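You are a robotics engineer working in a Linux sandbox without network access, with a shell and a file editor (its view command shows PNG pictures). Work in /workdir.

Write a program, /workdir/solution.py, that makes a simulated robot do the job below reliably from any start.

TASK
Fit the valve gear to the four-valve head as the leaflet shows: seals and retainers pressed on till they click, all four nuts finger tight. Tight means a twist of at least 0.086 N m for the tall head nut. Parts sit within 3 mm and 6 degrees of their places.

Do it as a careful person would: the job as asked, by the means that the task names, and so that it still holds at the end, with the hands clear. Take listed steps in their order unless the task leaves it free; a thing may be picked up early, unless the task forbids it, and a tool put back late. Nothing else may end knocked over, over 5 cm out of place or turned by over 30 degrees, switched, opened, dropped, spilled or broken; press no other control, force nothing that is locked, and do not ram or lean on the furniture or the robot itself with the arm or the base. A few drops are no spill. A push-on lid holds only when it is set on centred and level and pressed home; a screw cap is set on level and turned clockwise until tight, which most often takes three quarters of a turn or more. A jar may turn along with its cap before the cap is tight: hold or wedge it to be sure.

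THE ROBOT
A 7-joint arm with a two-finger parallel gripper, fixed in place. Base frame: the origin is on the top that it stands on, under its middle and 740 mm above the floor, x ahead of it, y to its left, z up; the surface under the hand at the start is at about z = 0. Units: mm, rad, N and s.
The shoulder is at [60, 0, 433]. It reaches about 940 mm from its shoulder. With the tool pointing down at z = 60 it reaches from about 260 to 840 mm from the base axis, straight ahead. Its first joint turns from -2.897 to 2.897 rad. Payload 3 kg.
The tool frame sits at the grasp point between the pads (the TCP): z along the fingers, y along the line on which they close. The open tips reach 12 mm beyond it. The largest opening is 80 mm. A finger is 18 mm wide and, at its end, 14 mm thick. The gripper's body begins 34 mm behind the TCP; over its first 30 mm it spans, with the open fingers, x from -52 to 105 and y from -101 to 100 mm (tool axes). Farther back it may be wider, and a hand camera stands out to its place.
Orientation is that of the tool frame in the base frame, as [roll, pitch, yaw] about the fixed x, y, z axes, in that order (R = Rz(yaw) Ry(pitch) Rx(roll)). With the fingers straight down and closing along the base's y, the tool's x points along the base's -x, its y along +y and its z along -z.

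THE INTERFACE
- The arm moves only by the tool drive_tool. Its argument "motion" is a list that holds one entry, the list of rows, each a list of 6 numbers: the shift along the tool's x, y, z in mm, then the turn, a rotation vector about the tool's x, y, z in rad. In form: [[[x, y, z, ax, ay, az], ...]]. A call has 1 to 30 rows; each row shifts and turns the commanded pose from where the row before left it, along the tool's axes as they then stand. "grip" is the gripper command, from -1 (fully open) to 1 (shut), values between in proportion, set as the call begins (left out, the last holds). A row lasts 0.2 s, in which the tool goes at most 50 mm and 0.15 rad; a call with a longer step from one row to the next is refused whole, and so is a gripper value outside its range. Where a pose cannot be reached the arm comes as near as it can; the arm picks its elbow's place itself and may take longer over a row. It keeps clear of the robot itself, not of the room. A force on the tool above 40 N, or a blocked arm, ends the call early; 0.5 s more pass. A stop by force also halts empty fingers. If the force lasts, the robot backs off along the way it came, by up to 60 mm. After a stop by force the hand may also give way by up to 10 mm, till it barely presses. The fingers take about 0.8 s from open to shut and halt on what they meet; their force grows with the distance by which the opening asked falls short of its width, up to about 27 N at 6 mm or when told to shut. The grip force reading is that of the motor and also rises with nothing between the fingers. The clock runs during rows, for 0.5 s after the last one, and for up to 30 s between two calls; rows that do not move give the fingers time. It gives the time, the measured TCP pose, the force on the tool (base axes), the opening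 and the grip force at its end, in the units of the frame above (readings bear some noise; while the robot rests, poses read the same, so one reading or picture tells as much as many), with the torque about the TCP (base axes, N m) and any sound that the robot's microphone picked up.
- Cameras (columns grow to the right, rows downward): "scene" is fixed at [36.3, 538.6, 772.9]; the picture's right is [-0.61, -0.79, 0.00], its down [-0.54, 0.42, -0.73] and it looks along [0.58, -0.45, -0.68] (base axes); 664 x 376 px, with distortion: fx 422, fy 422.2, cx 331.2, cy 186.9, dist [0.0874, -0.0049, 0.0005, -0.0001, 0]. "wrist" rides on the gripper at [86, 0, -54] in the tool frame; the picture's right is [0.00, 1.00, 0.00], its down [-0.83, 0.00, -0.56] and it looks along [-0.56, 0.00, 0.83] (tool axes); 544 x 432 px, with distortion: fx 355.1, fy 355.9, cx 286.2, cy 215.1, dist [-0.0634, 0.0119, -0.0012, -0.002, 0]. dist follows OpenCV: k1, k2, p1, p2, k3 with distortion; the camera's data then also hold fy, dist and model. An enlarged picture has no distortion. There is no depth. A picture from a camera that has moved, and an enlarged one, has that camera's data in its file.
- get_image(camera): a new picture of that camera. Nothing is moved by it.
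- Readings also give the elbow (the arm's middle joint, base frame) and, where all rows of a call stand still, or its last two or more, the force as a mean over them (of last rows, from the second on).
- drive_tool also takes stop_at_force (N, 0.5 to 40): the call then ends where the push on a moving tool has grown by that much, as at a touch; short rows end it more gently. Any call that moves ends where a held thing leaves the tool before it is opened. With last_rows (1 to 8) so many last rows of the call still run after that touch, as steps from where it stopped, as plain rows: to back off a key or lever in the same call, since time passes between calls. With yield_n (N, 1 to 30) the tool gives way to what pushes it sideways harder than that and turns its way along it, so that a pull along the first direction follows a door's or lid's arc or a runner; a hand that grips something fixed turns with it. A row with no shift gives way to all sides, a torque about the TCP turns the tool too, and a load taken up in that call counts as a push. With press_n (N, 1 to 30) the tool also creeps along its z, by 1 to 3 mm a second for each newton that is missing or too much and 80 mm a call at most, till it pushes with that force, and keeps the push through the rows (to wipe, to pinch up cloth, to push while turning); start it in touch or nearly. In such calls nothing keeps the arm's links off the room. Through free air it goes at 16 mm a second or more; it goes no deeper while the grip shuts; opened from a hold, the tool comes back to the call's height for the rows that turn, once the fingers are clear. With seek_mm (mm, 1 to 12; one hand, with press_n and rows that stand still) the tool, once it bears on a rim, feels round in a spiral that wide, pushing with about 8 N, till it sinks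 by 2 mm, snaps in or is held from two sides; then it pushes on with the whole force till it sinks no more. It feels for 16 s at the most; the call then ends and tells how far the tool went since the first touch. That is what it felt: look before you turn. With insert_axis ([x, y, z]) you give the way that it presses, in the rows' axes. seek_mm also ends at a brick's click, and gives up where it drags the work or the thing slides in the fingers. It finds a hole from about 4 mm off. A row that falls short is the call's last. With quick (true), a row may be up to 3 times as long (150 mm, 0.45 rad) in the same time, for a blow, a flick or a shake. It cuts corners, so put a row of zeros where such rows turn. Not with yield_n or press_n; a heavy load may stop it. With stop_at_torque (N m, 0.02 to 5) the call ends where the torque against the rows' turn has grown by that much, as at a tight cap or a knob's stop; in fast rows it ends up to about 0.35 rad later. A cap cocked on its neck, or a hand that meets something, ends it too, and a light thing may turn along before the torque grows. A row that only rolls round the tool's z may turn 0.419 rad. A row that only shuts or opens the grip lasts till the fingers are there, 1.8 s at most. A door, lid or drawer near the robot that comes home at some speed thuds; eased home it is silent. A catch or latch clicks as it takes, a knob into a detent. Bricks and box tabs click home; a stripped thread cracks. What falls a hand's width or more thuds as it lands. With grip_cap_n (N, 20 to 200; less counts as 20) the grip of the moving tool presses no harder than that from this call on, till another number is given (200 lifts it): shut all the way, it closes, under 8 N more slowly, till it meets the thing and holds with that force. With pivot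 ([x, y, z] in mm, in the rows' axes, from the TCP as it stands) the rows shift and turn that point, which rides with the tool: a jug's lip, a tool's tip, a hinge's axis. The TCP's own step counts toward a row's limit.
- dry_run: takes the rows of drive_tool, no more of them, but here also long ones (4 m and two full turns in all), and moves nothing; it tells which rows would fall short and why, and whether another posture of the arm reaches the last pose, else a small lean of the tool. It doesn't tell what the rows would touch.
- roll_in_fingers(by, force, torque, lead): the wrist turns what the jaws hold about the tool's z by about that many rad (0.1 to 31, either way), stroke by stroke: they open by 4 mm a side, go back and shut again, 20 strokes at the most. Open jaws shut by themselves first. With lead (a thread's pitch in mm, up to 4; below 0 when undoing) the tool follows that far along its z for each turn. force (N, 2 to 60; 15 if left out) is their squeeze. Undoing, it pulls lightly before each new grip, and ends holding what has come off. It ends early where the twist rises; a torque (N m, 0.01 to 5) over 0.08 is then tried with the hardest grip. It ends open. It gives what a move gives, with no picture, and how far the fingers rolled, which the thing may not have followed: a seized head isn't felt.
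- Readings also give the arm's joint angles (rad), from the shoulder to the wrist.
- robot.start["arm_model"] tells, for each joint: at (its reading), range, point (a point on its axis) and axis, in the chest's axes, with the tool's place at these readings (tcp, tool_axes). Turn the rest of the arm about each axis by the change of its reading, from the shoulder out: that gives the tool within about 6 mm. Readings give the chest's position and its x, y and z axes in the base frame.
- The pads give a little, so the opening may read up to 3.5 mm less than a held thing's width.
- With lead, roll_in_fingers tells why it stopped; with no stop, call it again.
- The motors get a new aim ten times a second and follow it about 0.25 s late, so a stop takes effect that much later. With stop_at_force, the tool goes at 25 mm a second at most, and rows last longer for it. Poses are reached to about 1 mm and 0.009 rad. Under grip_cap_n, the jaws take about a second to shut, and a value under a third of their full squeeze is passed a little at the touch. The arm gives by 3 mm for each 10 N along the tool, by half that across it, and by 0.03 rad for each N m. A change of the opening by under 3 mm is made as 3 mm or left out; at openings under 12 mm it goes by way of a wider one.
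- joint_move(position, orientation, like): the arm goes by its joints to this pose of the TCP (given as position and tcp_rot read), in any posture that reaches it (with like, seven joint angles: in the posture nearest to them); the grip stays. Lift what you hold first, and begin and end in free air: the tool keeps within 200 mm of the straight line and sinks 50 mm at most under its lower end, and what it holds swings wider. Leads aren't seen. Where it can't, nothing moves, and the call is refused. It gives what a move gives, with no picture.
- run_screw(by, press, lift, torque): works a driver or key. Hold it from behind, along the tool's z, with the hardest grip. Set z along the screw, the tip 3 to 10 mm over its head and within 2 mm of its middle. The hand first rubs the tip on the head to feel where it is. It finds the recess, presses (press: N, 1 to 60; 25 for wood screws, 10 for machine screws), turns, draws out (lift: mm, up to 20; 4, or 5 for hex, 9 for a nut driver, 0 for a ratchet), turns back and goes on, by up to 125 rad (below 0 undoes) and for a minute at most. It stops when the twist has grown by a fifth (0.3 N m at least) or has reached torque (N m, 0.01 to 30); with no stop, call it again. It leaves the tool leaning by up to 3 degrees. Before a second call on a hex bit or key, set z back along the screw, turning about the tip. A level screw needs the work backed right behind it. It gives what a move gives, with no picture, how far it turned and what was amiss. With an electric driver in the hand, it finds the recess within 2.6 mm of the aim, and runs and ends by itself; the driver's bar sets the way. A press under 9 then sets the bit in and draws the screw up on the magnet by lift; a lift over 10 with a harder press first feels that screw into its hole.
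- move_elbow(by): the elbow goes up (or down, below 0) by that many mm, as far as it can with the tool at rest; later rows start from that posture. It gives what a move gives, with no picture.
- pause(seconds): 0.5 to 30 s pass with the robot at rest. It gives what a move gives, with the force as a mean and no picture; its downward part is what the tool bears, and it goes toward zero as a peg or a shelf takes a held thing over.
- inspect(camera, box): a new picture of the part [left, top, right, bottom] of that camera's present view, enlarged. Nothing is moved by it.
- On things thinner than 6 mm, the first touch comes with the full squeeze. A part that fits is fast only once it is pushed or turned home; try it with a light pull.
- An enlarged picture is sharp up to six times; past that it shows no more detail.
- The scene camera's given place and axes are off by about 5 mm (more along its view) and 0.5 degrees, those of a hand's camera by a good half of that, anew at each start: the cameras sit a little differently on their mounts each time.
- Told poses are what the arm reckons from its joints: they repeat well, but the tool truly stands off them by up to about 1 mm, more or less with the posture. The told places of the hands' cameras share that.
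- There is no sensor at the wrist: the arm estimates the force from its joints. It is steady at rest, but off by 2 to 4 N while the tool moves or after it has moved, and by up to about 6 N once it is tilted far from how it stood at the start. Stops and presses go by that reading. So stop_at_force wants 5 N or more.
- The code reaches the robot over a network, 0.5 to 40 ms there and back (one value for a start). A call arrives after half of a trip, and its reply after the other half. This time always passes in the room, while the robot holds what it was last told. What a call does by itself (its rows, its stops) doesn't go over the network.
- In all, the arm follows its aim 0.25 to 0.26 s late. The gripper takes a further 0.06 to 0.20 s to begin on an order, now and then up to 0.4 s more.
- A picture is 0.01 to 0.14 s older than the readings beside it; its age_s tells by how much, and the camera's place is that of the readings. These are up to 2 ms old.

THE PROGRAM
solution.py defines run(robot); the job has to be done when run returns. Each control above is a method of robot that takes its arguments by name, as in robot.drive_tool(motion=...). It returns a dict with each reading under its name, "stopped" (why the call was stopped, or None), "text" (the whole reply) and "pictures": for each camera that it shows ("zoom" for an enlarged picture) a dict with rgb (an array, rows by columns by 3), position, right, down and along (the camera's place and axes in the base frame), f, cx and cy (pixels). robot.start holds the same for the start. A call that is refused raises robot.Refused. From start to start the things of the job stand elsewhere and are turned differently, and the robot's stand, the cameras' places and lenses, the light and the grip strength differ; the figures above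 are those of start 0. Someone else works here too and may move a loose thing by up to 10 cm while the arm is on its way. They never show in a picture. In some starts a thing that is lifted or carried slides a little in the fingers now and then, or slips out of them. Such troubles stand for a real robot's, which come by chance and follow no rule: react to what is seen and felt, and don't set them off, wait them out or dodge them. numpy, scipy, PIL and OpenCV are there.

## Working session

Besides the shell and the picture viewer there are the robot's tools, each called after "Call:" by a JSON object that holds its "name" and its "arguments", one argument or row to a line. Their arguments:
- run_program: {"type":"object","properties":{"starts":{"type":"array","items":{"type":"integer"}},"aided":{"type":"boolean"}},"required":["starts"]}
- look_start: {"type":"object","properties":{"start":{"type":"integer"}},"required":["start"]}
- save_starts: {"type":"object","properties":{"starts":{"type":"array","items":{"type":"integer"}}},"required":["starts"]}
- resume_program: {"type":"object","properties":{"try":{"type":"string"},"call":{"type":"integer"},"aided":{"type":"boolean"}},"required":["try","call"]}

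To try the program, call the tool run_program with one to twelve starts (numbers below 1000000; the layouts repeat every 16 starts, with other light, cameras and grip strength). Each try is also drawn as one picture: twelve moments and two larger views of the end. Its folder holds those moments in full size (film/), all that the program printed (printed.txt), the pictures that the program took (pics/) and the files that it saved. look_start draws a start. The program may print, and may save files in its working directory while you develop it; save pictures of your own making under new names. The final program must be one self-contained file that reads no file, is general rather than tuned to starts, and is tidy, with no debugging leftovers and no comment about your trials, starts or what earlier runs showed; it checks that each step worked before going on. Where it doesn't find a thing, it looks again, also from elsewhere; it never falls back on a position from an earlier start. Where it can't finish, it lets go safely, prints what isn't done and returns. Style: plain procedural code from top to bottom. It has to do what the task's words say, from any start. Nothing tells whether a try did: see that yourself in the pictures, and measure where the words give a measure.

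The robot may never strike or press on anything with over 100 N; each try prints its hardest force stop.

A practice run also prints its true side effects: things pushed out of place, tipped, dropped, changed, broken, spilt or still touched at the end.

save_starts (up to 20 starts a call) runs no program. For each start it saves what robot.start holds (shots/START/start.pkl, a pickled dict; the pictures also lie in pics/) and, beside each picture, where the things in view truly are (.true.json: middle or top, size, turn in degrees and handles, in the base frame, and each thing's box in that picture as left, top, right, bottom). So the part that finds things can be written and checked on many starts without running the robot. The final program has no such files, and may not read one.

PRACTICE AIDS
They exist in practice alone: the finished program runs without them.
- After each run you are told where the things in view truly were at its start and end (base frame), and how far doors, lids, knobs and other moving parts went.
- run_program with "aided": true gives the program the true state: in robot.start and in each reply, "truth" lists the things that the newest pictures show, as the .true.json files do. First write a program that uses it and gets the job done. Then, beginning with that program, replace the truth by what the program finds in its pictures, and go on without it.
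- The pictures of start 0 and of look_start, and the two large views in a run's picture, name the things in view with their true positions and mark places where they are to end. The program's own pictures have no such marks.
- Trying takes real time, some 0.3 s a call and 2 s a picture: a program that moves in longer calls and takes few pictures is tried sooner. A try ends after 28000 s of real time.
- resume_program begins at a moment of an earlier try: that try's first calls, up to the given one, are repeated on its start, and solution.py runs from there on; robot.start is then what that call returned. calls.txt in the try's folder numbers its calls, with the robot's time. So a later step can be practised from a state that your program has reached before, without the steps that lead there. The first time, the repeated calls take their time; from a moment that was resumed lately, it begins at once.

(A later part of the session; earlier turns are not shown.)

```bash
cd /workdir; cat src/60_grasp.py
```

```text
# ---------------------------------------------------------------- taking parts and setting them down

# For fitting: the height of the finger tips over the part's origin, the width there, and the headings in the part's frame.
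# The camshaft is held between its gear and the flange next to it, so that the fingers stay clear of the valves.
ROUND = range(0, 360, 10)
GRIPS = dict(seal=(-3.5, 13, ROUND), spring=(3, 23, ROUND), retainer=(2.2, 13, ROUND), dowel=(3, 12, ROUND),
             nut=(-2, 13, range(0, 360, 60)), camshaft=(11.7, 26.8, (0, 180)), carrier=(30.5, 17.1, (90, 270)))
TILTS = np.radians([-32, -25, -20, -15, -10, -5, 0, 5, 10, 15, 20, 25, 30, 35, 40, 45, 50])


def clasp(point, heading, tilt, x, z):
    """The tool in a part's frame, holding it so that this point of it is at x, z between the pads."""
    return facing(point, np.radians(heading), np.radians(tilt)) @ shift(-x, 0, -z)


def fitting_grips(kind, rolls=range(0, 360, 6)):
    """The grips by which a part goes into its seat. A grip is the tool's pose in the part's frame, a width and a price."""
    tips, width, headings = GRIPS[kind]
    if kind == 'camshaft':
        return [(clasp((0, -45.6, 0), h, t, 0, 12 + tips), width, 0) for h in headings for t in rolls]
    return [(clasp((0, 0, tips), h, 0, 0, 12), width, 0) for h in headings]


def turning_grips(kind, T):
    """Square grips by which a part can be moved to a better place or turned over."""
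    if kind == 'camshaft':
        return ([(H, width, 4) for H, width, _ in fitting_grips(kind)]
                + [(spin('y', a) @ clasp((0, 0, 0), h, t, 0, z), 26, 7) for a in np.radians(range(0, 360, 10))
                   for h in (90, 270) for t in range(-50, 51, 5) for z in (4, 7, 10)])
    if kind == 'carrier':
        return [(clasp((0, 0, 34), h, t, 0, z), *((17.1, 4) if h % 180 else (55.4, 4.5)))
                for h in (0, 90, 180, 270) for t in range(-50, 51, 5) for z in (7, 9)]
    half, radius = SMALL[kind]
    up, out = T[2, :3], []
    F = spin('z', np.arctan2(up[1], up[0]) if np.hypot(*up[:2]) > 0.05 else 0) @ shift(z=-1.25 * (kind == 'retainer'))
    across, endwise = (F, 2 * radius + 1.5 * (kind == 'nut'), range(0, 360, 15)), (F @ spin('x', np.pi / 2), 2 * half, (0, 180))
    offsets = [(shift(-x, 0, -z), 4 + 0.01 * x ** 2 + 0.05 * z) for x in (-4, -2, 0, 2, 4) for z in (5, 7, 9)]
    for E, width, headings in (across, endwise):
        for H in (E @ clasp((0, 0, 0), h, t, 0, 0) for h in headings for t in range(0, 360, 5)):
            if up @ H[:3, 2] < -0.62 and abs(up @ H[:3, 1]) < 0.45:
                out += [(H @ offset, width, price) for offset, price in offsets]
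    return out


def freeing_grips(kind, T):
    """Grips from any side and with less room to spare, for a small part that has to be got out of a tight place."""
    ends, out = [np.split(corners, 2) for _, corners in MODELS[kind]['solids']], []
    points = np.concatenate([np.linspace(a, b, int(abs(b - a)[0, 2] / 1.3) + 2).reshape(-1, 3) for a, b in ends])
    offsets = np.array([(x, 0, z) for x in range(-9, 10, 3) for z in (6, 8, *range(10, 18))])
    for tool in (facing(T[:3, 3], h, t) for h in np.radians(range(0, 360, 10)) for t in np.radians(range(-50, 51, 10))):
        for H in (inverse(T) @ tool @ spin('x', lean) for lean in (-0.4, -0.2, 0, 0.2, 0.4)):
            x, y, z = np.moveaxis(points @ H[:3, :3] + offsets[:, None], 2, 0)
            depth = np.minimum(np.minimum(8.77 - abs(x), 12 - z), (17.8 - abs(x) - z) * 0.71)  # inside the pads' outline
            sides = np.where(depth > -0.7, [y, -y], -99)
            extent = sides.max(2)
            touching = sides > extent[..., None] - 0.5
            hold = (touching * depth).max(2).min(0)
            contacts = (touching * (x + 1j * z)).sum(2) / touching.sum(2)
            width, centre = extent.sum(0), (extent[0] - extent[1]) / 2
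            price = 6 + 6 / np.maximum(hold, 0.1) + 0.2 * abs(contacts[0] - contacts[1]) + 0.3 * abs(width - 2 * min(SMALL[kind]))
            out += [(H @ pose((0, centre[i], 0) - offsets[i]), round(width[i]) - 3, price[i])
                    for i in np.flatnonzero((hold > 0.8) & (width > 10))]
    return out


def opening(width):
    return min(width + 8, 80)


def tried(thing, tools):
    """A price for each tool pose that is turned like one that has failed on this part."""
    return sum(3.0 * (np.sum(tools[:, :3, :3] * failed[:3, :3], (1, 2)) > 2.9) for failed in thing['failed'])


def rate(thing, grips, price):
    """The price of each grip, with what it takes to reach it and how near it comes to other things."""
    T, (tools, widths, own_price) = thing['T'], map(np.array, zip(*grips))
    tools = T @ tools
    price = np.where(tools[:, 2, 2] < -0.62, price + own_price + 6 * tools[:, 2, 1] ** 2 + tried(thing, tools), np.inf)
    if thing['kind'] == 'camshaft':
        price += 4 * (1 - tools[:, 2, 2] ** 2)  # a slanted hand may set it rolling
    others, own = obstacles(thing), relief(shapes(thing['kind'], T), T[:3, 3], 260, 1, 0.3, 0)[0]
    for margin, spacing, fine in ((0, 30, np.inf), (0, 2.5, np.inf), (0.7, 2.5, 3), (2, 2.5, 2), (4, 2.5, 0.8), (7, 2.5, 0.3)):
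        heights, corner, cell = relief(others, T[:3, 3], 260, 1, margin, min(margin + 0.3, 1.0))
        chart = np.maximum(heights, own), corner, cell
        for width in set(widths[np.isfinite(price)]):
            i = np.flatnonzero(np.isfinite(price) & (widths == width))
            price[i[headroom(chart, tools[i], hand_points(opening(width), spacing)) <= 0]] += fine
        i = np.flatnonzero(np.isfinite(price))
        if spacing == 30 and len(i):
            _, first, same = np.unique(tools[i, :3, :3].reshape(-1, 9).round(2), axis=0, return_index=True, return_inverse=True)
            reach, over = (reachable(shift(z=z) @ tools[i[first]])[1] for z in (0, 45))
            price[i] += (reach + 0.3 * np.minimum(over, 5))[same.ravel()]
        elif len(i):
            price[price > price.min() + min(fine, 6) + 0.1] = np.inf
    return price


def outcomes(kind, grips):
    """For each grip the best way to set the part down: how much remains to be done then, and the tool's tilt."""
    G = inverse(np.array([grip[0] for grip in grips]))
    corners, hand, left = corners_of(kind)[::3], hand_points(30, 30), []
    for tilt in TILTS:
        up = facing((0, 0, 0), 0, tilt)[2]
        row = up @ G
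        drop = (row[:, :3] @ corners.T).min(1) + row[:, 3] - (hand @ up[:3]).min() + 1
        lean = np.degrees(np.arccos(np.clip(row[:, 2], -1, 1)))
        if kind in ('spring', 'dowel'):
            lean = np.minimum(lean, 180 - lean)
        if kind == 'camshaft':
            todo = (row[:, 1] / 0.1) ** 2
        else:
            rests = ((0, 35, 0), (129, 12, 4), (180, 15, 7)) if kind == 'retainer' else ((0, 14, 0), (90, 12, 4), (180, 14, 7))
            todo = np.min([more + ((lean - at) / within) ** 2 for at, within, more in rests], 0)
        left.append(todo + (np.maximum(drop, 0) / 2.5) ** 2 + 0.3 * tilt ** 2)
    return np.min(left, 0), TILTS[np.argmin(left, 0)]


def approach(kind, seat, G):
    """Of the turns of a held part in its seat that leave room for the fingers, the easiest: its price and the part's pose."""
    turns = (0, np.pi)
    if kind in SMALL:
        heading = dict(dowel=-25, nut=78 if seat[0, 3] * seat[1, 3] > 0 else -18).get(kind, 90)
        turns = np.radians((heading, heading + 180)) - np.arctan2(-G[0, 1], -G[0, 0])
    seats = np.array([seat @ spin('z', a) for a in turns])
    if kind == 'camshaft':  # where the hand would lean too far, it goes in upright and the lobes are turned up afterwards
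        seats = np.array([seat @ spin('y', np.arctan2(G[2, 0], -G[2, 2]) * (G[2, 2] > -0.9))])
    tools = S['head'] @ seats @ inverse(G)
    price = reachable(shift(z=30) @ tools)[1] + (kind == 'nut') * np.minimum(reachable(tools @ spin('z', 1.1))[1], 99)
    return price.min(), seats[price.argmin()]


def plan(thing, seat):
    """How to take a part: straight to its seat if it can be, else to a free place where it will stand better."""
    kind, T = thing['kind'], thing['T']
    if kind in ('spring', 'dowel') and T[2, 2] < 0:
        T = thing['T'] = T @ spin('x', np.pi)
    way = dict(price=np.inf)
    if seat is not None:
        grips, price = fitting_grips(kind), 0.0
        if kind == 'camshaft':
            price = np.array([approach(kind, seat, inverse(H))[0] + min(5 + 5 * H[2, 2], 1) for H, _, _ in grips])
        price = rate(thing, grips, price)
        H, width, _ = grips[price.argmin()]
        way = dict(price=price.min(), H=H, width=width, direct=True, tilt=0.0)
    for source, worth_trying in ((turning_grips, 4), (freeing_grips, 11 if kind in SMALL else np.inf)):
        if way['price'] > worth_trying:
            grips = source(kind, T)
            left, tilts = outcomes(kind, grips)
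            price = rate(thing, grips, left)
            H, width, _ = grips[price.argmin()]
            if price.min() < way['price']:
                way = dict(price=price.min(), H=H, width=width, direct=False, tilt=tilts[price.argmin()])
    return way if np.isfinite(way['price']) else None


def closeup(thing, radius):
    kind = thing['kind']
    span = 2 * radius + (30 if kind == 'spring' else 20 if kind in SMALL else 115)
    return screened(photo(middle(kind, thing['T']), span), thing)


def examine(thing):
    """Look closely at a part, from a second side if need be. If it isn't there, it is forgotten and counts as lost."""
    kind, T, radius = thing['kind'], thing['T'], 25 if thing['tries'] else 14
    unlike, by = (0, 0, -1), 0.15
    for _ in range(2):
        if view(middle(kind, T), 170 if kind in SMALL else 240, unlike=unlike, by=by):
            pic = closeup(thing, radius)
            worth, share, seen = identify(kind, T[:3, 3], [pic], radius, [T])
            save('ex_%s_%d' % (kind, share * 100), pic, [(MODELS[kind], seen)]); log('  examine', kind, round(worth), round(share, 2), seen[:3, 3], (seen - T)[:3, 3], round(np.degrees(angle(seen[:3, 2], (0, 0, 1)))))  #D
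            if share > SURE[kind]:
                thing.update(T=seen, pic=pic, share=max(share, thing['share']))
                return True
            unlike = pic['T'][:3, 2]
        by = 0.6
    refute(thing)
    return False


def refute(thing):
    forget(thing)
    S['refuted'].append((thing['kind'], thing['T']))
    S['lost'][thing['kind']] = thing['T'][:3, 3]


def alike(kind, T, near):
    """Of the poses that look the same as T, the nearest to the given one."""
    count = dict(carrier=2, nut=6).get(kind, 360)
    turns = np.outer(np.arange(count) * 2 * np.pi / count, (0, 0, 1))
    if kind == 'camshaft':
        turns = np.outer(np.linspace(-0.1, 0.1, 21), (0, 1, 0))
    flips = [np.eye(4)] + [spin('x', np.pi)] * (kind in ('spring', 'dowel'))
    options = np.concatenate([(T @ F)[:3, :3] @ twist(turns) for F in flips])
    return pose(T[:3, 3], options[np.sum(options * near[:3, :3], (1, 2)).argmax()])


def aim_at(thing, seat):
    """Plan a grip and check the part's place from just above it. The plan comes back, or None."""
    kind = thing['kind']
    for _ in range(3):
        way = plan(thing, seat)
        thing['blocked'] = way is None
        if way is None:
            log('  BLOCKED')  #D
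            return None
        log('  plan', round(way['price'], 2), 'width', way['width'], 'tool z', (thing['T'] @ way['H'])[:3, 2], 'G', inverse(way['H'])[:3, 3], 'direct' if way['direct'] else 'set %d' % np.degrees(way['tilt']))  #D
        tool = thing['T'] @ way['H']
        if not travel(shift(z=28) @ tool, opening(way['width'])):
            break
        pics = [closeup(thing, 10), thing['pic']]
        T = refined(kind, identify(kind, thing['T'][:3, 3], pics, 6, [thing['T']])[2], pics[:1])
        share = support(kind, T, pics[:1])
        save('hov_%s_%d' % (kind, share * 100), pics[0], [(MODELS[kind], T)]); log('  hover', round(share, 2), T[:3, 3] - thing['T'][:3, 3], round(np.degrees(angle(T[:3, 2], (0, 0, 1)))))  #D
        if share < SURE[kind] - 0.08:
            break
        thing['T'] = alike(kind, T, thing['T'])
        if apart(thing['T'] @ way['H'], tool) < 2 and askew(thing['T'] @ way['H'], tool) < 0.06:
            return way
    log('  AIM FAILED')  #D
    thing['failed'].append(tool)
    return None


def draw_out(corners):
    """Draw a held part with these corners sideways from under the robot's stand, whose top overhangs the bench."""
    sides = STAND[0][0][:4]
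    ways = 20 - (corners @ sides[:, :3].T - sides[:, 3]).min(0)
    if ways.min() > 0:
        log('  draw out', ways)  #D
        drive(pose(sides[ways.argmin(), :3] * ways.min()) @ S['aim'], step=5, stop_at_force=12)


def take(thing, seat):
    """Pick a part up. False if it isn't in the hand afterwards."""
    thing['blocked'] = False
    way = examine(thing) and aim_at(thing, seat)
    if not way:
        return False
    kind, goal, width = thing['kind'], thing['T'] @ way['H'], way['width']
    if drive(shift(z=20) @ goal, step=5, stop_at_force=10):
        settle(goal, step=3, stop_at_force=10)
    G, (squeeze, empty) = inverse(way['H']), (5, 6) if kind == 'seal' else (0, 2)
    G[[0, 2], 3] = (inverse(S['tool']) @ thing['T'])[[0, 2], 3]
    log('  miss', vec(inverse(goal) @ S['tool']))  #D
    if apart(S['tool'], goal) < 2.5:
        jaws(squeeze)
        log('  gap', S['gap'], 'of', width); S['lifted'] = S['t']  #D
        if max(empty, (width - 7) * way['direct']) < S['gap'] < width + 6:
            S['held'] = {**thing, **way, 'G': G, 'empty': empty}
            if rise(goal[2, 3] + 14, 4, stop_at_force=18) or not S['held']:
                forget(thing)
                if S['held']:
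                    draw_out(corners_of(kind, S['tool'] @ G))
                return S['held'] is not None
        let_go(opening(width))
    log('  TAKE FAILED')  #D
    thing['failed'].append(goal)
    rise(goal[2, 3] + 35)
    return False


def pushes(thing):
    """Ways to push a part into the open with one finger, each with its price, the tool's pose behind it and its shift."""
    T, corners, hand, others = thing['T'], corners_of(thing['kind'], thing['T']), hand_points(80, 2.5), obstacles(thing)
    low, top, upper = corners[:, 2].min(), corners[:, 2].max(), hand[hand[:, 2] < -10]
    tight, roomy = (relief(others, T[:3, 3], 380, 1, margin, 1) for margin in (0.5, 3))
    at_tips = relief([s for s in others if s is not STAND[0]] + shapes(thing['kind'], T), T[:3, 3], 380, 1, 0.5, 1)
    room = (cv2.distanceTransform((tight[0] < top + 30).astype(np.uint8), cv2.DIST_L2, 5), *tight[1:])
    for d in level(circle(1, n=24), 0):
        track = np.array([pose(k * d) for k in range(15, 131, 5)])
        clear = (headroom(tight, track, corners + (0, 0, 2.5)) > 0) & [on_table(T[:3, 3] + 1.5 * U[:3, 3]) for U in track]
        track, behind = track[:np.argmin([*clear, False])], T[:3, 3] + d * ((corners - T[:3, 3]) @ d).min()
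        tips = np.array([pose((*(behind - b * d)[:2], z)) for b in range(4, 26, 3) for z in np.linspace(low + 5, top - 1, 3)])
        turns = [facing((0, 0, 0), np.arctan2(d[1], d[0]) + k * np.pi / 2, tilt) @ spin('x', lean) @ shift(0, side * 47, -12)
                 for k in range(4) for tilt in TILTS for lean in (-0.3, -0.15, 0, 0.15, 0.3) for side in (-1, 1)]
        tools = (tips[:, None] @ turns).reshape(-1, 4, 4)
        for chart, points in ((at_tips, hand[::60]), (tight, upper[::60]), (at_tips, hand), (tight, upper), (tight, hand - (0, 0, 25))):
            tools = tools[headroom(chart, tools, points) > 0]
        tools = tools[np.argsort(tools[:, 2, 3] + 20 * tools[:, 2, 2])[:150]]
        if len(tools) and len(track):
            count = np.cumprod([headroom(tight, U @ tools, hand) > 0 for U in track], 0).sum(0)
            moves = track[count - 1]
            price = reachable(tools)[1] + reachable(moves @ tools)[1] + 2 * (headroom(roomy, tools, upper) < 0)
            price += (tools[:, 2, 3] - low + np.maximum(above(room, (moves @ T)[:, :3, 3] * (1, 1, 0)), -110)) / 10
            price += tried(thing, tools)
            yield from (way for way, n in zip(zip(price, tools, moves), count) if n and np.isfinite(way[0]))


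def shove(thing):
    """Push a part that no grip reaches to a roomier place. False if there is no way to."""
    _, tool, move = min(pushes(thing), key=lambda way: way[0], default=(0, None, None))
    log('  shove', tool is not None and (move[:3, 3], vec(tool)))  #D
    if tool is None:
        return False
    thing['failed'].append(tool)
    if not travel(shift(z=15) @ tool @ shift(z=-25), 80):
        return False
    if drive(tool @ shift(z=-25), tool, step=3, stop_at_force=8):
        drive(move @ tool, step=5, stop_at_force=12)
        thing.update(T=pose((S['tool'] - tool)[:3, 3] * (1, 1, 0)) @ thing['T'], failed=[])
        drive(pose(-4 * unit(move[:3, 3])) @ S['aim'])
    drive(S['aim'] @ shift(z=-25), step=10)
    rise(S['aim'][2, 3] + 20)
    return True


def free_place(held):
    """A tool pose that sets the held part on a clear part of the board, off the table's edge and easy to take again."""
    kind, G, head, here = held['kind'], held['G'], S['head'][:2, 3], S['tool'][:2, 3]
    big, upright = kind not in SMALL, facing((0, 0, 0), 0, held['tilt'])
    corners = np.concatenate([corners for _, corners in shapes(kind, G)])
    height = -min(apply(upright, corners)[:, 2].min(), apply(upright, hand_points(30, 30))[:, 2].min() - 1)
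    spot = np.array([(x, y, BOARD_TOP) for x in range(-300, 301, 15) for y in range(-110, 96, 15)], float)
    places, edge = apply(S['board'], spot), np.minimum(349 - np.abs(spot[:, 0]), 139 - np.abs(spot[:, 1] + 10))
    heights, corner, cell = relief(obstacles(), head, 420, 3, 1, 0)
    room = cv2.distanceTransform((heights < BOARD_TOP + 2).astype(np.uint8), cv2.DIST_L2, 5) * cell
    room = -above((room, corner, cell), places * (1, 1, 0))
    price = np.maximum((100 if big else 65) - np.minimum(room, edge + 15), 0) / 12
    price += (np.maximum(np.abs(np.hypot(places[:, 0] - 60, places[:, 1]) - 480) - 90, 0) / 70) ** 2
    price += (np.linalg.norm(places[:, :2] - here, axis=1) + np.linalg.norm(places[:, :2] - head, axis=1)) / 400
    price += 2.0 * ((places[:, :2] - head) @ (here - head) < -1500) + np.maximum(-spot[:, 1], 0) / 60
    price += [sum(1.5 * (np.linalg.norm(p - q) < 50) for q in S['used']) for p in places]
    chosen = []
    for i in np.argsort(price):
        if room[i] > (66 if big else 24) and edge[i] > (60 if big else 20) and len(chosen) < 20:
            chosen += [i] * all(np.linalg.norm(places[i] - places[j]) > 25 for j in chosen)
    if not chosen:
        return None
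    turns = [spin('z', a) @ upright for a in np.radians(np.arange(0, 360, 15))]
    tools = np.array([pose(places[i] + (*-(R @ G)[:2, 3], height)) @ R for i in chosen for R in turns])
    Q, ease = reachable(tools)
    price = np.repeat(price[chosen], len(turns)) + ease + 0.2 * np.abs(Q - S['joints']).max(1)
    chart, hand = relief(obstacles(), head, 600, 2, 6, 0.5), hand_points(opening(held['width']), 5)
    price[headroom(chart, tools, hand) < 0] = np.inf
    if kind == 'camshaft':
        price += 3 * np.abs((inverse(S['board']) @ tools @ G)[:, 0, 1])  # so that it would roll along the board, not off it
    again = []
    for T in tools @ G:
        axis = np.arctan2(T[1, 2], T[0, 2])
        if big:
            again.append([pose(T[:3, 3]) @ spin('z', np.arctan2(-T[0, 1], T[1, 1])) @ H for H, _, _ in fitting_grips(kind, [0])])
        else:
            tilts = (0.85, -0.55) if abs(T[2, 2]) < 0.8 else (0, 0)
            again.append([facing(T[:3, 3] + (0, 0, 15), axis + k * np.pi, tilt) for k, tilt in enumerate(tilts)])
    again = np.reshape(again, (-1, 4, 4))
    awkward = (headroom(chart, again, hand) < 0) | (again[:, 2, 2] > -0.62)
    price += np.minimum(reachable(again)[1] + 3 * awkward, 4).reshape(len(tools), -1).min(1)
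    return tools[price.argmin()] if np.isfinite(price.min()) else None


def let_go(gap):
    S['held'] = None
    jaws(gap)


def set_down():
    """Put the held part on a free place and let go of it. The part comes back as a loose thing, or None if it was lost."""
    held = S['held']
    for _ in range(3):
        goal = free_place(held)
        log('  place', goal is not None and vec(inverse(S['head']) @ goal @ held['G']))  #D
        if goal is not None and travel(shift(z=15) @ goal) or not S['held']:
            break
        S['used'].append((S['tool'] if goal is None else goal @ held['G'])[:3, 3])
    else:
        goal = None
    if not S['held']:
        return None
    if goal is None:
        drive(pose((*S['aim'][:2, 3], 15), S['aim'][:3, :3]), step=3, stop_at_force=8)
    else:
        drive(shift(z=-1) @ goal, step=3, stop_at_force=8)
    thing = add(held['kind'], S['tool'] @ held['G'], tries=held['tries'] + 1)
    S['lost'].pop(held['kind'], None)
    S['used'].append(thing['T'][:3, 3])
    let_go(opening(held['width']))
    rise(S['aim'][2, 3] + 35, 10)
    return thing
```

```bash
cd /workdir; cat src/50_parts.py
```

```text
# ---------------------------------------------------------------- finding the loose parts

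COUNT = dict(seal=4, spring=4, retainer=4, camshaft=1, dowel=2, carrier=1, nut=4)
SMALL = dict(seal=(6, 6.5), spring=(17, 11.5), retainer=(6, 11), dowel=(8, 6), nut=(8, 6.5))  # half height, radius
TINTS = dict(seal=(-0.68, 0.08), spring=(-0.3, -0.52), retainer=(0.03, 0.4), nut=(-0.15, -0.28), dowel=(-0.08, -0.1))
SURE = dict(seal=0.52, spring=0.55, retainer=0.52, camshaft=0.45, dowel=0.48, carrier=0.5, nut=0.58)  # share of edges
BEYOND_DOUBT = 0.11  # by how much a share has to pass SURE for no second look to be needed
FINE = [1, 0.7, 0.5, 0.3, 0.2, 0.2]


def cover(pic, solids, margin):
    """The mask of the picture that the solids take up, widened by so many pixels."""
    mask = np.zeros(pic['rgb'].shape[:2], np.uint8)
    for _, corners in solids:
        uv, depth = project(pic, corners)
        if depth.min() > 5:
            cv2.fillConvexPoly(mask, cv2.convexHull(np.clip(uv, -9000, 9000).astype(np.int32)), 1)
    return cv2.dilate(mask, np.ones((2 * margin + 1,) * 2, np.uint8)) > 0


def on_table(point):
    x, y, _ = apply(inverse(S['board']), point)
    return abs(x) < 560 and -240 < y < 340


def ground(P):
    """The height of the table, the board, the head's plate or the head's floor under each point."""
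    x, y, _ = apply(inverse(S['board']), P).T
    return np.select([(abs(x) < 56) & (abs(y) < 68), (abs(x) < 87) & (abs(y) < 79), (abs(x) < 350) & (abs(y + 10) < 140)],
                     [FLOOR_TOP, PLATE_TOP, BOARD_TOP], 0.0)


def screened(pic, but=None):
    """The picture, with all that is known to block its view."""
    pic['screens'] += obstacles(but)
    return pic


def spots(pic, size, least, known):
    """Places at which something of about this radius stands out from the ground: how clearly, where, and its tint."""
    scale = pic['f'] / (pic['T'][2, 3] - BOARD_TOP)
    rgb = cv2.GaussianBlur(pic['rgb'], (0, 0), 0.8 * scale)
    L = np.log(rgb.astype(np.float32) + 8)
    d = L - np.log(cv2.medianBlur(rgb, 2 * int((14 + 1.5 * size) * scale) + 1).astype(np.float32) + 8)
    odd = np.sqrt(4 * (np.diff(d) ** 2).sum(2) + d.mean(2) ** 2)
    odd[cover(pic, known, 2) | cover(pic, pic['screens'], int(12 * scale))] = 0
    strength, weight, mean = (cv2.GaussianBlur(a, (0, 0), size * scale / 2) for a in (odd, odd ** 2, L * odd[..., None] ** 2))
    peaks = np.argwhere((strength > least) & (strength == cv2.dilate(strength, np.ones((int(2 * size * scale) | 1,) * 2))))
    out = []
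    for v, u in peaks:
        around = sample(strength, (circle(3 * size * scale) + (u, v))[None])[0]
        clear = strength[v, u] - 0.8 * np.minimum(around[:16], around[16:]).max()
        point = at_height(pic, (u, v), BOARD_TOP + size / 2)[0]
        if clear > least and on_table(point) and min(u, v, odd.shape[1] - u, odd.shape[0] - v) > 8:
            out.append((clear, point, -np.diff(mean[v, u] / weight[v, u] - S['wood'])))
    return out


def attitudes(kind):
    """Groups of ways in which a part may rest (standing, lying, leaning), each way with the height of its origin."""
    if kind == 'camshaft':
        return [[(spin('z', a) @ spin('x', b), 17 + 40 * abs(b)) for a in np.arange(0, 6.28, 0.1309) for b in (0, -0.2, 0.2)]]
    if kind == 'carrier':
        return [[(spin('z', a), 0) for a in np.arange(0, 3.14, 0.1122)]]
    (half, radius), ended = SMALL[kind], kind in ('seal', 'retainer', 'nut')
    groups = []
    for tilts in ([0] + [180] * ended, [90], [30, 60] + [125, 155] * ended):
        groups.append([])
        for tilt in np.radians(tilts):
            count = max(int(21 * np.sin(tilt)), 3 if kind == 'nut' else 1)
            groups[-1] += [(spin('z', 2 * np.pi * k / count + 0.35 * k * (count == 3)) @ spin('y', tilt) @ spin('z', np.pi / 6),
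                            np.hypot(half * np.cos(tilt), radius * np.sin(tilt))) for k in range(count)]
    return groups


def levels(pic, uv, spread):
    """The heights at which something seen at this pixel may rest; those in between are for leaning on an edge."""
    heights = (0, 6, BOARD_TOP, 17, PLATE_TOP, FLOOR_TOP)
    under = [ground(at_height(pic, uv, z + 8) + level(circle(spread, n=8), 0)) for z in heights]
    return [z for z, g in zip(heights, under) if g.min() <= z <= g.max()] or [BOARD_TOP]


def corners_of(kind, T=np.eye(4)):
    return apply(T, np.concatenate([corners for _, corners in MODELS[kind]['solids']]))


def blue(pic, point):
    """Where the picture has the springs' colour, with the gaps between the coils closed."""
    if 'blue' not in pic:
        scale = pic['f'] / project(pic, point)[1][0]
        L = np.log(cv2.GaussianBlur(pic['rgb'].astype(np.float32), (0, 0), 0.15 * scale) + 8) - S['wood']
        mask = np.clip((L[..., 2] - L[..., 0] - 0.45) * 700, 0, 160).astype(np.uint8)
        disc = cv2.getStructuringElement(cv2.MORPH_ELLIPSE, (int(9 * scale) | 1,) * 2)
        rgb = cv2.cvtColor(cv2.morphologyEx(mask, cv2.MORPH_CLOSE, disc) + 60, cv2.COLOR_GRAY2RGB)
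        pic['blue'] = {'rgb': rgb, **{key: pic[key] for key in ('f', 'c', 'T', 'screens')}}
    return pic['blue']


def rested(kind, T, pics):
    """The pose squared up with the ground, if the part stands or lies flat on it."""
    half, radius = SMALL[kind]
    axis = T[:3, 2]
    flat = abs(axis[2]) < 0.7
    aim = unit(axis * (1, 1, 0)) if flat else np.array([0, 0, np.sign(axis[2])])
    height = ground(T[:3, 3]) + (radius if flat else half)
    if angle(axis, aim) > (0.35 if kind == 'spring' else 0.25) or abs(height - T[2, 3]) > 3.5:
        return T
    p = at_height(pics[-1], project(pics[-1], T[:3, 3])[0], height)[0]
    return refined(kind, pose(p, twist(unit(np.cross(axis, aim)) * angle(axis, aim)) @ T[:3, :3]), pics)


def refined(kind, T, pics):
    """The pose shifted and turned over the ground to where it fits the pictures best."""
    freedom = (2, 2, 0.02, 1e-4, 1e-4, 0.1)
    if kind == 'spring' and abs(T[2, 2]) < 0.95:
        return fit(MODELS['coil'], T, [blue(pic, T[:3, 3]) for pic in pics], [1.5, 1, 1], freedom)
    return search(MODELS[kind], [T], pics, 4 if kind == 'spring' else 0.5, FINE, 1, 3, freedom=freedom)[2]


def support(kind, T, pics):
    """The share of a part's edges that the pictures confirm at this pose; none if something else takes up its place."""
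    if any((planes[:, :3] @ middle(kind, T) - planes[:, 3]).max() < 2 for planes, _ in pics[0]['screens']):
        return 0.0
    if kind == 'spring':
        found, total = agreement(MODELS['coil'], T, [blue(pic, T[:3, 3]) for pic in pics], 1.0)
    else:
        found, total = agreement(MODELS[kind], T, pics, 0.2 if kind in SMALL else 0.4)
    return found / max(total, (70 if kind in SMALL else 300) * len(pics))


def settled(kind, guesses, pics, radius):
    """The best pose near one of the guesses, with its worth: more if it rests on the ground in an ordinary way."""
    depth = 3 if len(pics) > 1 else 0.3
    if kind == 'spring':
        masks = [blue(pic, guesses[0][:3, 3]) for pic in pics]
        worth, _, T = search(MODELS['coil'], guesses, masks, radius, [3, 2, 1.5, 1, 1], 4, 1.2, freedom=(3, 3, depth, 0.1, 0.1, 0.15))
    elif kind in SMALL:
        worth, _, T = search(MODELS[kind], guesses, pics, radius, [1.5] + FINE, 4, 3, freedom=(3, 3, depth, 0.15, 0.15, 0.15))
    else:
        worth, _, T = search(MODELS['shaft' if kind == 'camshaft' else kind], guesses, pics, radius,
                             [3, 2, 1.5, 1, 0.7, 0.5, 0.4], 6, 1, freedom=(9, 9, 3, 0.15, 0.15, 0.15))
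    T = rested(kind, T, pics) if kind in SMALL else T
    corners = corners_of(kind, T)
    if kind in SMALL and 0.01 < abs(T[2, 2]) < 0.9999 and not (kind == 'retainer' and -0.75 < T[2, 2] < -0.5):
        worth -= 8 if np.ptp(ground(1.2 * corners - 0.2 * T[:3, 3])) else 20
    return worth - 2 * np.clip(abs((corners[:, 2] - ground(corners)).min()) - 1.5, 0, 8), T


def identify(kind, point, pics, radius, guesses=()):
    """The pose of a part of this kind near the point: its worth, the confirmed share of its edges and the pose."""
    uv = project(pics[0], point)[0]
    found = [settled(kind, [pose(at_height(pics[0], uv, z + height)[0]) @ R for R, height in group], pics, radius)
             for z in levels(pics[0], uv, 14 if kind in SMALL else 25) for group in attitudes(kind)]
    worth, T = max(found + [settled(kind, [T], pics, radius) for T in guesses], key=lambda c: c[0])
    if kind in SMALL and 0.3 < support(kind, T, pics) < 0.72:
        nearby = [T @ pose(R=twist((*w, 0))) for r in (0.15, 0.3) for w in circle(r, n=8)]
        worth, T = max((worth, T), settled(kind, nearby, pics, 4), key=lambda c: c[0])
    if kind == 'camshaft':
        T = rolled(T, pics)[2]
    return worth, support(kind, T, pics), T


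def rolled(T, pics):
    """The camshaft's pose with the turn about its axis that the lobes show."""
    M, rolls = MODELS['camshaft'], [T @ spin('y', a) for a in np.arange(0, 6.28, 0.1745)]
    rolls.sort(key=lambda U: np.dot(agreement(M, U, pics, 0.5), (-1, 0.4)))
    return search(M, rolls[:4], pics, 1, [1, 0.7, 0.5, 0.4], freedom=(9, 9, 3, 0.15, 0.15, 0.15))


def add(kind, T, share=1.0, tries=0):
    S['things'].append(dict(kind=kind, T=T, share=share, tries=tries, failed=[], blocked=False))
    return S['things'][-1]


def forget(thing):
    S['things'] = [other for other in S['things'] if other is not thing]


def loose(kind):
    return [thing for thing in S['things'] if thing['kind'] == kind]


def surety(thing):
    return thing['share'] - SURE[thing['kind']]


def missing(kind, margin=BEYOND_DOUBT):
    """How many parts of this kind are still to be found. A part counts if it was made out with this margin to spare."""
    return COUNT[kind] - sum(k == kind for k, _ in S['fitted']) - sum(surety(thing) > margin for thing in loose(kind))


def credible(kind, T, share):
    """Whether a match is good enough. It has to be better at a place where a closer look has shown nothing before."""
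    return share > SURE[kind] + 0.1 * sum(k == kind and apart(T, U) < 10 for k, U in S['refuted'])


def middle(kind, T):
    return apply(T, (0, 0, 20 * (kind == 'carrier')))


def in_line(point, eye, margin=4):
    """The known part that lies on the line of sight to this point, or None."""
    for thing in sorted(S['things'], key=surety, reverse=True):
        solids = [(planes, C + margin * unit(C - C.mean(0))) for planes, C in shapes(thing['kind'], thing['T'])]
        if hidden((point + unit(point - eye) * 30)[None], eye, solids, -margin)[0]:
            return thing


def large_part(kind, wide, guesses):
    """Look for the camshaft or the carrier in a wide picture, and make sure of it in an enlarged one."""
    M = MODELS['shaft' if kind == 'camshaft' else kind]
    bare = dict(rgb=wide['rgb'], f=wide['f'], c=wide['c'], T=wide['T'], screens=[],
                blank=cover(wide, fixtures() + loose_shapes() + wide['screens'], 3))
    h, w = wide['rgb'].shape[:2]
    places = at_height(wide, [(w * a, h * b) for a in (0.3, 0.7) for b in (0.28, 0.72)], 10)
    turns = attitudes(kind)[0][::3 if kind == 'camshaft' else 1]
    ranked = [slide(M, pose(p + (0, 0, height)) @ R, bare, 130, 0.8) for p in places for R, height in turns]
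    tried = []
    for worth, T in sorted(ranked, key=lambda c: -c[0])[:60]:
        point = middle(kind, T)
        if len(tried) == guesses or not on_table(point) or any(np.linalg.norm(point - p) < 45 for p in tried):
            continue
        if worth > -0.11 * outline(M, T, bare)[3].sum():
            tried.append(point)
            pic = screened(photo(point, 170))
            _, share, T = identify(kind, T[:3, 3], [pic], 25)
            save('big_%s_%d' % (kind, share * 100), pic, [(MODELS[kind], T)]); log('  big', kind, round(worth), round(share, 2), vec(T))  #D
            if credible(kind, T, share) and len(showing(MODELS[kind], T, pic)) > 350:
                S['things'] = [other for other in S['things'] if surety(other) > BEYOND_DOUBT or apart(other['T'], T) > 60]
                add(kind, T, share)
                return


def scan(centre, sought, least, on_head=False):
    """From where the camera is, find missing parts of the sought kinds around a point; if asked, on the head as well."""
    wide = photo(centre, 9999)
    save('wide', wide)  #D
    for kind in ('carrier', 'camshaft'):
        if kind in sought and missing(kind) > 0:
            large_part(kind, wide, 3)
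    size, found, seen = np.array(S['lens']['rgb'].shape[1::-1]), [], []
    for corner in ((0, 0), (1, 0), (0, 1), (1, 1)) * any(kind in SMALL for kind in sought):
        found += spots(enlarge(size * corner, 1.9), 7, least, fixtures()[2 * on_head:])
    for clear, point, tint in sorted(found, key=lambda c: -c[0]):
        off = {kind: np.linalg.norm(tint - TINTS[kind]) for kind in SMALL}
        kinds = [kind for kind in SMALL if off[kind] < min(0.35, min(off.values()) + 0.16) or sought == [kind] and clear > 0.7]
        rival = in_line(point, wide['T'][:3, 3])
        if any(np.linalg.norm(point - p) < 11 for p in seen) or rival and surety(rival) > BEYOND_DOUBT:
            continue
        if any(kind in sought and missing(kind) > 0 for kind in kinds):
            seen.append(point)
            pic = screened(photo(point, 60), rival)
            (worth, share, T), kind = max(((identify(kind, point, [pic], 14), kind) for kind in kinds), key=lambda c: c[0][0])
            save('%s_%d' % (kind, share * 100), pic, [(MODELS[kind], T)]); log('  spot', round(clear, 2), tint, kind, round(worth), round(share, 2), T[:3, 3], round(np.degrees(angle(T[:3, 2], (0, 0, 1)))), rival and rival['kind'])  #D
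            if credible(kind, T, share) and worth > 0:
                rival = rival if rival and apart(rival['T'], T) < (14 if rival['kind'] in SMALL else 40) else None
                if not rival or share - SURE[kind] > surety(rival):
                    forget(rival)
                    add(kind, T, share)
        elif kinds and all(np.linalg.norm(point - p) > 11 for p in S['used']):
            S['used'].append(point)


def survey(kinds, thorough=0):
    """Look over the bench till all parts of these kinds are known; each more thorough round looks from other places."""
    places = [[(0, 10), (250, 10), (-250, 10)], [(x, y) for y in (-90, 130) for x in (110, -110, 360, -360)],
              [(x, y) for y in (0, 170, -150) for x in (0, 200, -200, 400, -400)]][thorough]
    for x, y in places:
        centre = apply(S['board'], (x, y, BOARD_TOP))
        if any(missing(kind) > 0 for kind in kinds):
            if view(centre, 440 - 70 * thorough, headings=bearing(S['board']) + np.arange(8) * np.pi / 4):
                scan(centre, kinds, 0.22 - 0.05 * thorough, thorough > 0)


def seek(kind, near=None):
    """Find the parts of a kind that aren't where they were thought to be: first close by, then all over the bench."""
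    log('SEEK', kind, near, missing(kind), missing(kind, 0))  #D
    if near is not None:
        centre, unlike = np.r_[near[:2], BOARD_TOP], (0, 0, -1)
        for by in (0, 0.6):
            if missing(kind) > 0 and view(centre, 360, unlike=unlike, by=by):
                unlike = (S['tool'] @ S['camera'])[:3, 2]
                scan(centre, [kind], 0.2, True)
    for thorough in range(3):
        if missing(kind, 0) > 0:
            survey([kind], thorough)


def find_bench():
    """Find the board with its head and the leaflet behind it, and calibrate the hand camera."""
    pics, calibrated, head = [straightened(S['robot'].start['pictures']['scene'])], False, None
    S['leaflet'] = shift(z=-999)
    rise(370, 40)
    for k in range(8):
        S['board'] = S['head'] = spot_board(pics) if head is None else head
        target = apply(S['head'], (0, 0, 70))
        if not view(target, 440, headings=None if k == 0 else np.radians([k * 135 + d for d in (-20, 0, 20)])):
            continue
        calibrated = calibrated or calibrate()
        head = match_head(S['head'], photo(target, 290))
        pics.append(photo(target, 9999))
        log('bench', calibrated, head is not None and vec(head), vec(inverse(S['mount']) @ S['camera'])); save('bench', pics[-1])  #D
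        if head is not None:
            S['head'], S['board'] = head, pose((*head[:2, 3], 0)) @ spin('z', bearing(head))
            leaflet = match_leaflet(pics[-1:])
            log('leaflet', leaflet is not None and vec(inverse(head) @ leaflet))  #D
            if calibrated and leaflet is not None:
                wood = np.dstack([*np.meshgrid(np.r_[-250:-100:5, 100:250:5], np.arange(-110, 120, 5)), np.full((46, 60), 12)])
                L, seen = colours(pics[-1], apply(S['board'], wood))
                S['leaflet'], S['wood'] = leaflet, np.median(L[seen], 0)
                return True
    return False
```

```bash
cd /workdir; cat lg.sh; cat dev/t_teeth.py; cat exp/roll.py; cat exp/dbg.py; cat mk.sh; (cd dev; timeout 500 python3 t_teeth.py 038)
```

```text
#!/bin/bash
# lg.sh RUN from to : compact log between two sim times
awk -v a=${2:-0} -v b=${3:-99999} '$1>=a && $1<=b' /workdir/runs/$1/log.txt | sed -E 's/STOP stopped in row [0-9]+: the force on the tool changed[^{]*/touch /; s/STOP stopped in row [0-9]+: the force on the tool passed[^{]*/40N /; s/ +/ /g; s/the twist at the wrist rose to the torque asked for/TIGHT/' | cut -c1-${4:-170}
from off import *
def unrolled(pic, H, c, radii, n=720):
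    a = np.arange(n) * 2 * np.pi / n
    Pn = np.stack([np.c_[c[0] + r * np.sin(a), np.full(n, -59.0), 89 + c[1] + r * np.cos(a)] for r in radii])
    uv = project(pic, apply(H, Pn.reshape(-1, 3)))[0].reshape(len(radii), n, 2)
    return np.log(sample(cv2.GaussianBlur(pic['rgb'].astype(np.float32), (0, 0), 1), uv) + 10), a
ims = []
for r in sorted(glob.glob('/workdir/runs/%s_start*' % sys.argv[1])):
    out = []
    for f in sorted(glob.glob(r + '/d*_gear_*.pkl')):
        pic, _ = load(f); H = S['head']
        best = (0,)
        for cx in np.arange(-2, 2.1, .2):
            for cz in np.arange(-3, 3.1, .2):
                U, a = unrolled(pic, H, (cx, cz), (15.6, 16.3, 17.6, 18.0, 18.4))
                ref = np.median(U[:2], (0, 1))
                m = np.exp(-(np.linalg.norm(U - ref, axis=2) / 0.15) ** 2)
                for N in (26, 27, 28, 29, 30) if not out else (N0,):
                    z = (m[2:].mean(0) * np.exp(1j * N * a)).mean()
                    if abs(z) * m[:2].mean() > best[0]: best = (abs(z) * m[:2].mean(), N, np.degrees(np.angle(z)) / N, cx, cz)
        N0 = best[1]
        out.append('%s: %.1f (%.2f N%d)' % (f.split('_')[-1][:-4], best[2], best[0], N0))
    print(r[-7:], *out, flush=True)

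def gear_pic(tag):
    target = apply(S['head'], (0, -59, 95))
    if 'gear_view' not in S:
        S['gear_view'] = vantage(target, 170, unlike=S['head'][:3, :3] @ (0, 1, -0.6), by=0)
    if S['gear_view'] is not None and travel(S['gear_view'], 80):
        settle(S['gear_view'])
        save('gear_' + tag, photo(target, 55))

_push_home = push_home
def push_home(kind, seat):
    if kind == 'dowel':
        log('before'); seen_in_seat(kind, seat, (0, 1.5, 3))
    return _push_home(kind, seat)

def run(robot):
    begin(robot)
    find_bench()
    survey(list(COUNT))
    for kind in ('carrier', 'camshaft'):
        seek(kind)
    dump('survey'); log('missing', {k: missing(k) for k in COUNT if missing(k)})
    for i, (kind, seat) in enumerate(SEATS):
        if i not in (4, 7, 8, 11, 12, 13, 14, 15):
            continue
        log('=====', kind, seat[:3, 3])
        if kind == 'carrier':
            check_camshaft()
        if not fit_part(kind, seat):
            print('failed', kind); break
        if kind == 'dowel':
            log('after'); seen_in_seat(kind, seat, (0, 1.5, 3))
        if i >= 12:
            gear_pic(str(i))
    print(S['doubts'], S['t'])


import pickle, time
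np.set_printoptions(precision=2, suppress=True, linewidth=170)
def vec(T): return np.r_[T[:3,3], np.degrees(rotvec(T[:3,:3]))]
def log(*a):
    with open('log.txt', 'a') as f: print('%6.1f' % S.get('t', 0), *a, file=f)
def brief(r, tag=''):
    log(tag, 'p', np.array(r['position']), 'F', np.array(r['force']), 'gap', r['finger_gap'], 'STOP %s' % r["stopped"][:260] if r['stopped'] else '',
          {k: v for k, v in r.items() if not k.startswith('stopped') and k not in ('t','position','force','wrist_torque','finger_gap','gripper_force','pictures','text','truth','arm_model','tcp_rot','joint angles','elbow','chest position','chest axes','stops so far','mean force',"joints allow a turn about the tool's z of")} or '')
    return r
def drawn(pic, items=()):
    im = pic['rgb'].copy()
    for M, T in items:
        for u, v in outline(M, T, pic)[1][::2]:
            cv2.circle(im, (int(u*16), int(v*16)), 12, (255,0,255), -1, cv2.LINE_AA, 4)
    return im
def save(name, pic, items=()):
    S['n'] = S.get('n', 0) + 1; name = 'd%04d_%03d_%s' % (S['t'], S['n'], name)
    cv2.imwrite(name + '.jpg', drawn(pic, items)[..., ::-1])
    small = {k: v for k, v in pic.items() if k in ('f', 'c', 'T', 'tool')}
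    small.update(jpg=cv2.imencode('.jpg', pic['rgb'], [cv2.IMWRITE_JPEG_QUALITY, 95])[1], gap=S['gap'], state={k: S.get(k) for k in ('head', 'board', 'leaflet', 'fitted', 'camera', 'wood')},
                 things=[(t['kind'], t['T']) for t in S['things']], held=S['held'] and (S['held']['kind'], S['held']['G']))
    pickle.dump((small, [T for M, T in items]), open(name + '.pkl', 'wb'))
def dump(name='state'):
    D = {k: v for k, v in S.items() if k not in ('robot', 'maps')}
    D['things'] = [{k: v for k, v in t.items() if k != 'pic'} for t in S['things']]
    D['lens'] = {**S['lens'], 'rgb': np.broadcast_to(np.uint8(0), (1, 1, 3)), 'shape': S['lens']['rgb'].shape}
    pickle.dump(D, open(name + '.pkl', 'wb')); log('cpu', round(time.process_time()))
def restore(robot, path):
    S.update(pickle.load(open(path, 'rb'))); S['robot'] = robot; S['lens']['rgb'] = np.zeros(S['lens']['shape'], np.uint8)
    if robot: note({'stopped': None, **robot.start})
#!/bin/bash
cd /workdir
if [ "$1" = final ]; then cat src/*.py | grep -v '#D$' > solution.py
elif [ "$1" = debug ]; then cat src/*.py exp/dbg.py > solution.py
else cat src/*.py exp/dbg.py exp/$1.py > solution.py; fi
python3 -c "import solution" && wc -l solution.py
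start67 12: -3.2 (0.10 N29) 13: -3.1 (0.11 N29) 14: -2.1 (0.09 N29) 15: -2.6 (0.10 N29)
start68
start70 12: -3.1 (0.09 N29) 13: -2.2 (0.09 N29) 14: -2.3 (0.08 N29)
start71 12: -5.1 (0.12 N29) 13: -4.4 (0.12 N29) 14: -3.3 (0.13 N29) 15: -3.3 (0.13 N29)
start74 12: 5.2 (0.12 N29) 13: 5.1 (0.12 N29) 14: 3.7 (0.11 N29) 15: -6.2 (0.11 N29)
start76 12: 5.4 (0.08 N30) 13: 4.9 (0.07 N30) 14: 5.1 (0.09 N30) 15: 5.3 (0.08 N30)
```

```bash
cd /workdir; grep -n '=====' runs/038_start68/log.txt; cat runs/038_start68/printed.txt | tail -20; T=$(grep '===== camshaft' runs/038_start68/log.txt | awk '{print $1}'); ./lg.sh 038_start68 $T 99999 150 | head -150
```

```text
43: 107.4 ===== spring [33.  15.  83.3]
57: 168.9 ===== spring [-33.  -15.   83.3]
71: 217.1 ===== retainer [ 33.  15. 104.]
86: 256.7 ===== retainer [-33. -15. 104.]
100: 300.1 ===== camshaft [ 0.  0. 89.]
failed camshaft
[] 865.5
 300.1 ===== camshaft [ 0. 0. 89.]
 303.3 examine camshaft 164 0.68 [ 79.36 -298.23 16.7 ] [-1.13 -0.03 0.05] 169
 303.3 plan 2.1 width 26.8 tool z [-0.38 -0. -0.92] G [ 0. -45.6 23.7] direct
 312.6 hover 0.74 [-0.24 0.21 -0.66] 170
 319.5 miss [-0.03 -0.03 0.26 0.12 0.14 0.02]
 320.5 gap 26.3 of 26.8
 321.8 inhand 0.69 [ 0.06 0.13 -0.21] [-0.21 0.98 0.13]
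 323.0 ! p [ 305.9 -439. 171.4] F [-0.4 1.3 0.3] gap 0.0 STOP stopped in row 21: the held thing left the tool; the commanded pose is now the measured 
 323.0 SLIP since 7.6 at [ 0.55 -0.54 147.5 ]
 328.1 SEEK camshaft [ 260.4 -439.59 148.15] 1 1
 330.9 big camshaft -51 0.29 [ 352.2 -456.46 45.66 -71.29 -86.51 -73.39]
 344.8 big camshaft -43 0.22 [ 91.99 -587.12 22.06 -90.65 -91.46 -52.89]
 344.8 big camshaft -67 0.12 [ 104.56 -449.7 24.81 -81.16 -69.07 -55.67]
 358.6 big camshaft -37 0.24 [ 341.74 -414.86 28.56 -72.65 -80.17 -60.07]
 374.7 big camshaft -71 0.21 [ 389.09 -472.02 30.98 -17.44 -122.8 8.52]
 387.2 big camshaft -70 0.29 [ 346.35 -425.06 41.64 85.69 79.49 -53.51]
 387.2 big camshaft -73 0.22 [ 373.46 -443.26 21.4 -76.19 -78.56 -64.28]
 407.5 big camshaft -38 0.32 [ 345.54 -444.47 43.16 -25.94 -18.31 -85.49]
 407.5 big camshaft -40 0.0 [ 345.31 -424.17 19.81 -38.8 -39.67 -82.33]
 549.5 big camshaft -26 0.26 [ 378.05 -419.08 30.34 -77. -77.89 -63.76]
 549.5 big camshaft -43 0.32 [ 352.06 -436.33 37.85 2.3 -0.21 -89.34]
 565.2 big camshaft -33 0.27 [ 399.52 -422.53 34.28 6.99 -111.62 -8.67]
 565.2 big camshaft -66 0.15 [ 277.28 -296.64 36.23 -2.58 -61.73 6.43]
 587.5 big camshaft -67 0.18 [ 377.99 -100.15 22.26 -69.42 -71.07 -66.66]
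 604.2 SEEK camshaft None 1 1
 622.9 big camshaft -53 0.22 [ 341.48 -459.51 30.78 -20.55 -27.38 -96.03]
 636.1 big camshaft -49 0.25 [ 375.85 -429.03 23.04 -72.65 -83.57 -71.96]
 636.1 big camshaft -58 0.39 [ 346.82 -429.68 28.21 80.24 74.45 -57.88]
 654.5 big camshaft -43 0.0 [ 375.55 -443.72 13.23 -54.33 -54.87 -77.4 ]
 654.5 big camshaft -44 0.35 [ 347.34 -446.72 40.15 6.57 -6.51 -89.68]
 765.7 swing False [-0.51 0.27 -0.73 2.44 -0.55 0.78 -0.79] [-1.17 0.21 -0.09 2.42 -0.74 0.87 -0.67]
 808.5 big camshaft -29 0.24 [ 378.4 -418.68 24.95 -91.11 -92.8 -53.23]
 808.5 big camshaft -40 0.3 [ 349.37 -422.12 26.18 -63.91 -58.18 -70.68]
 825.7 big camshaft -40 0.28 [ 399.08 -423.76 28.5 -1.4 83.56 1.28]
 847.5 big camshaft -65 0.19 [378.06 -96.07 24.77 -76.73 76.11 64.06]
```

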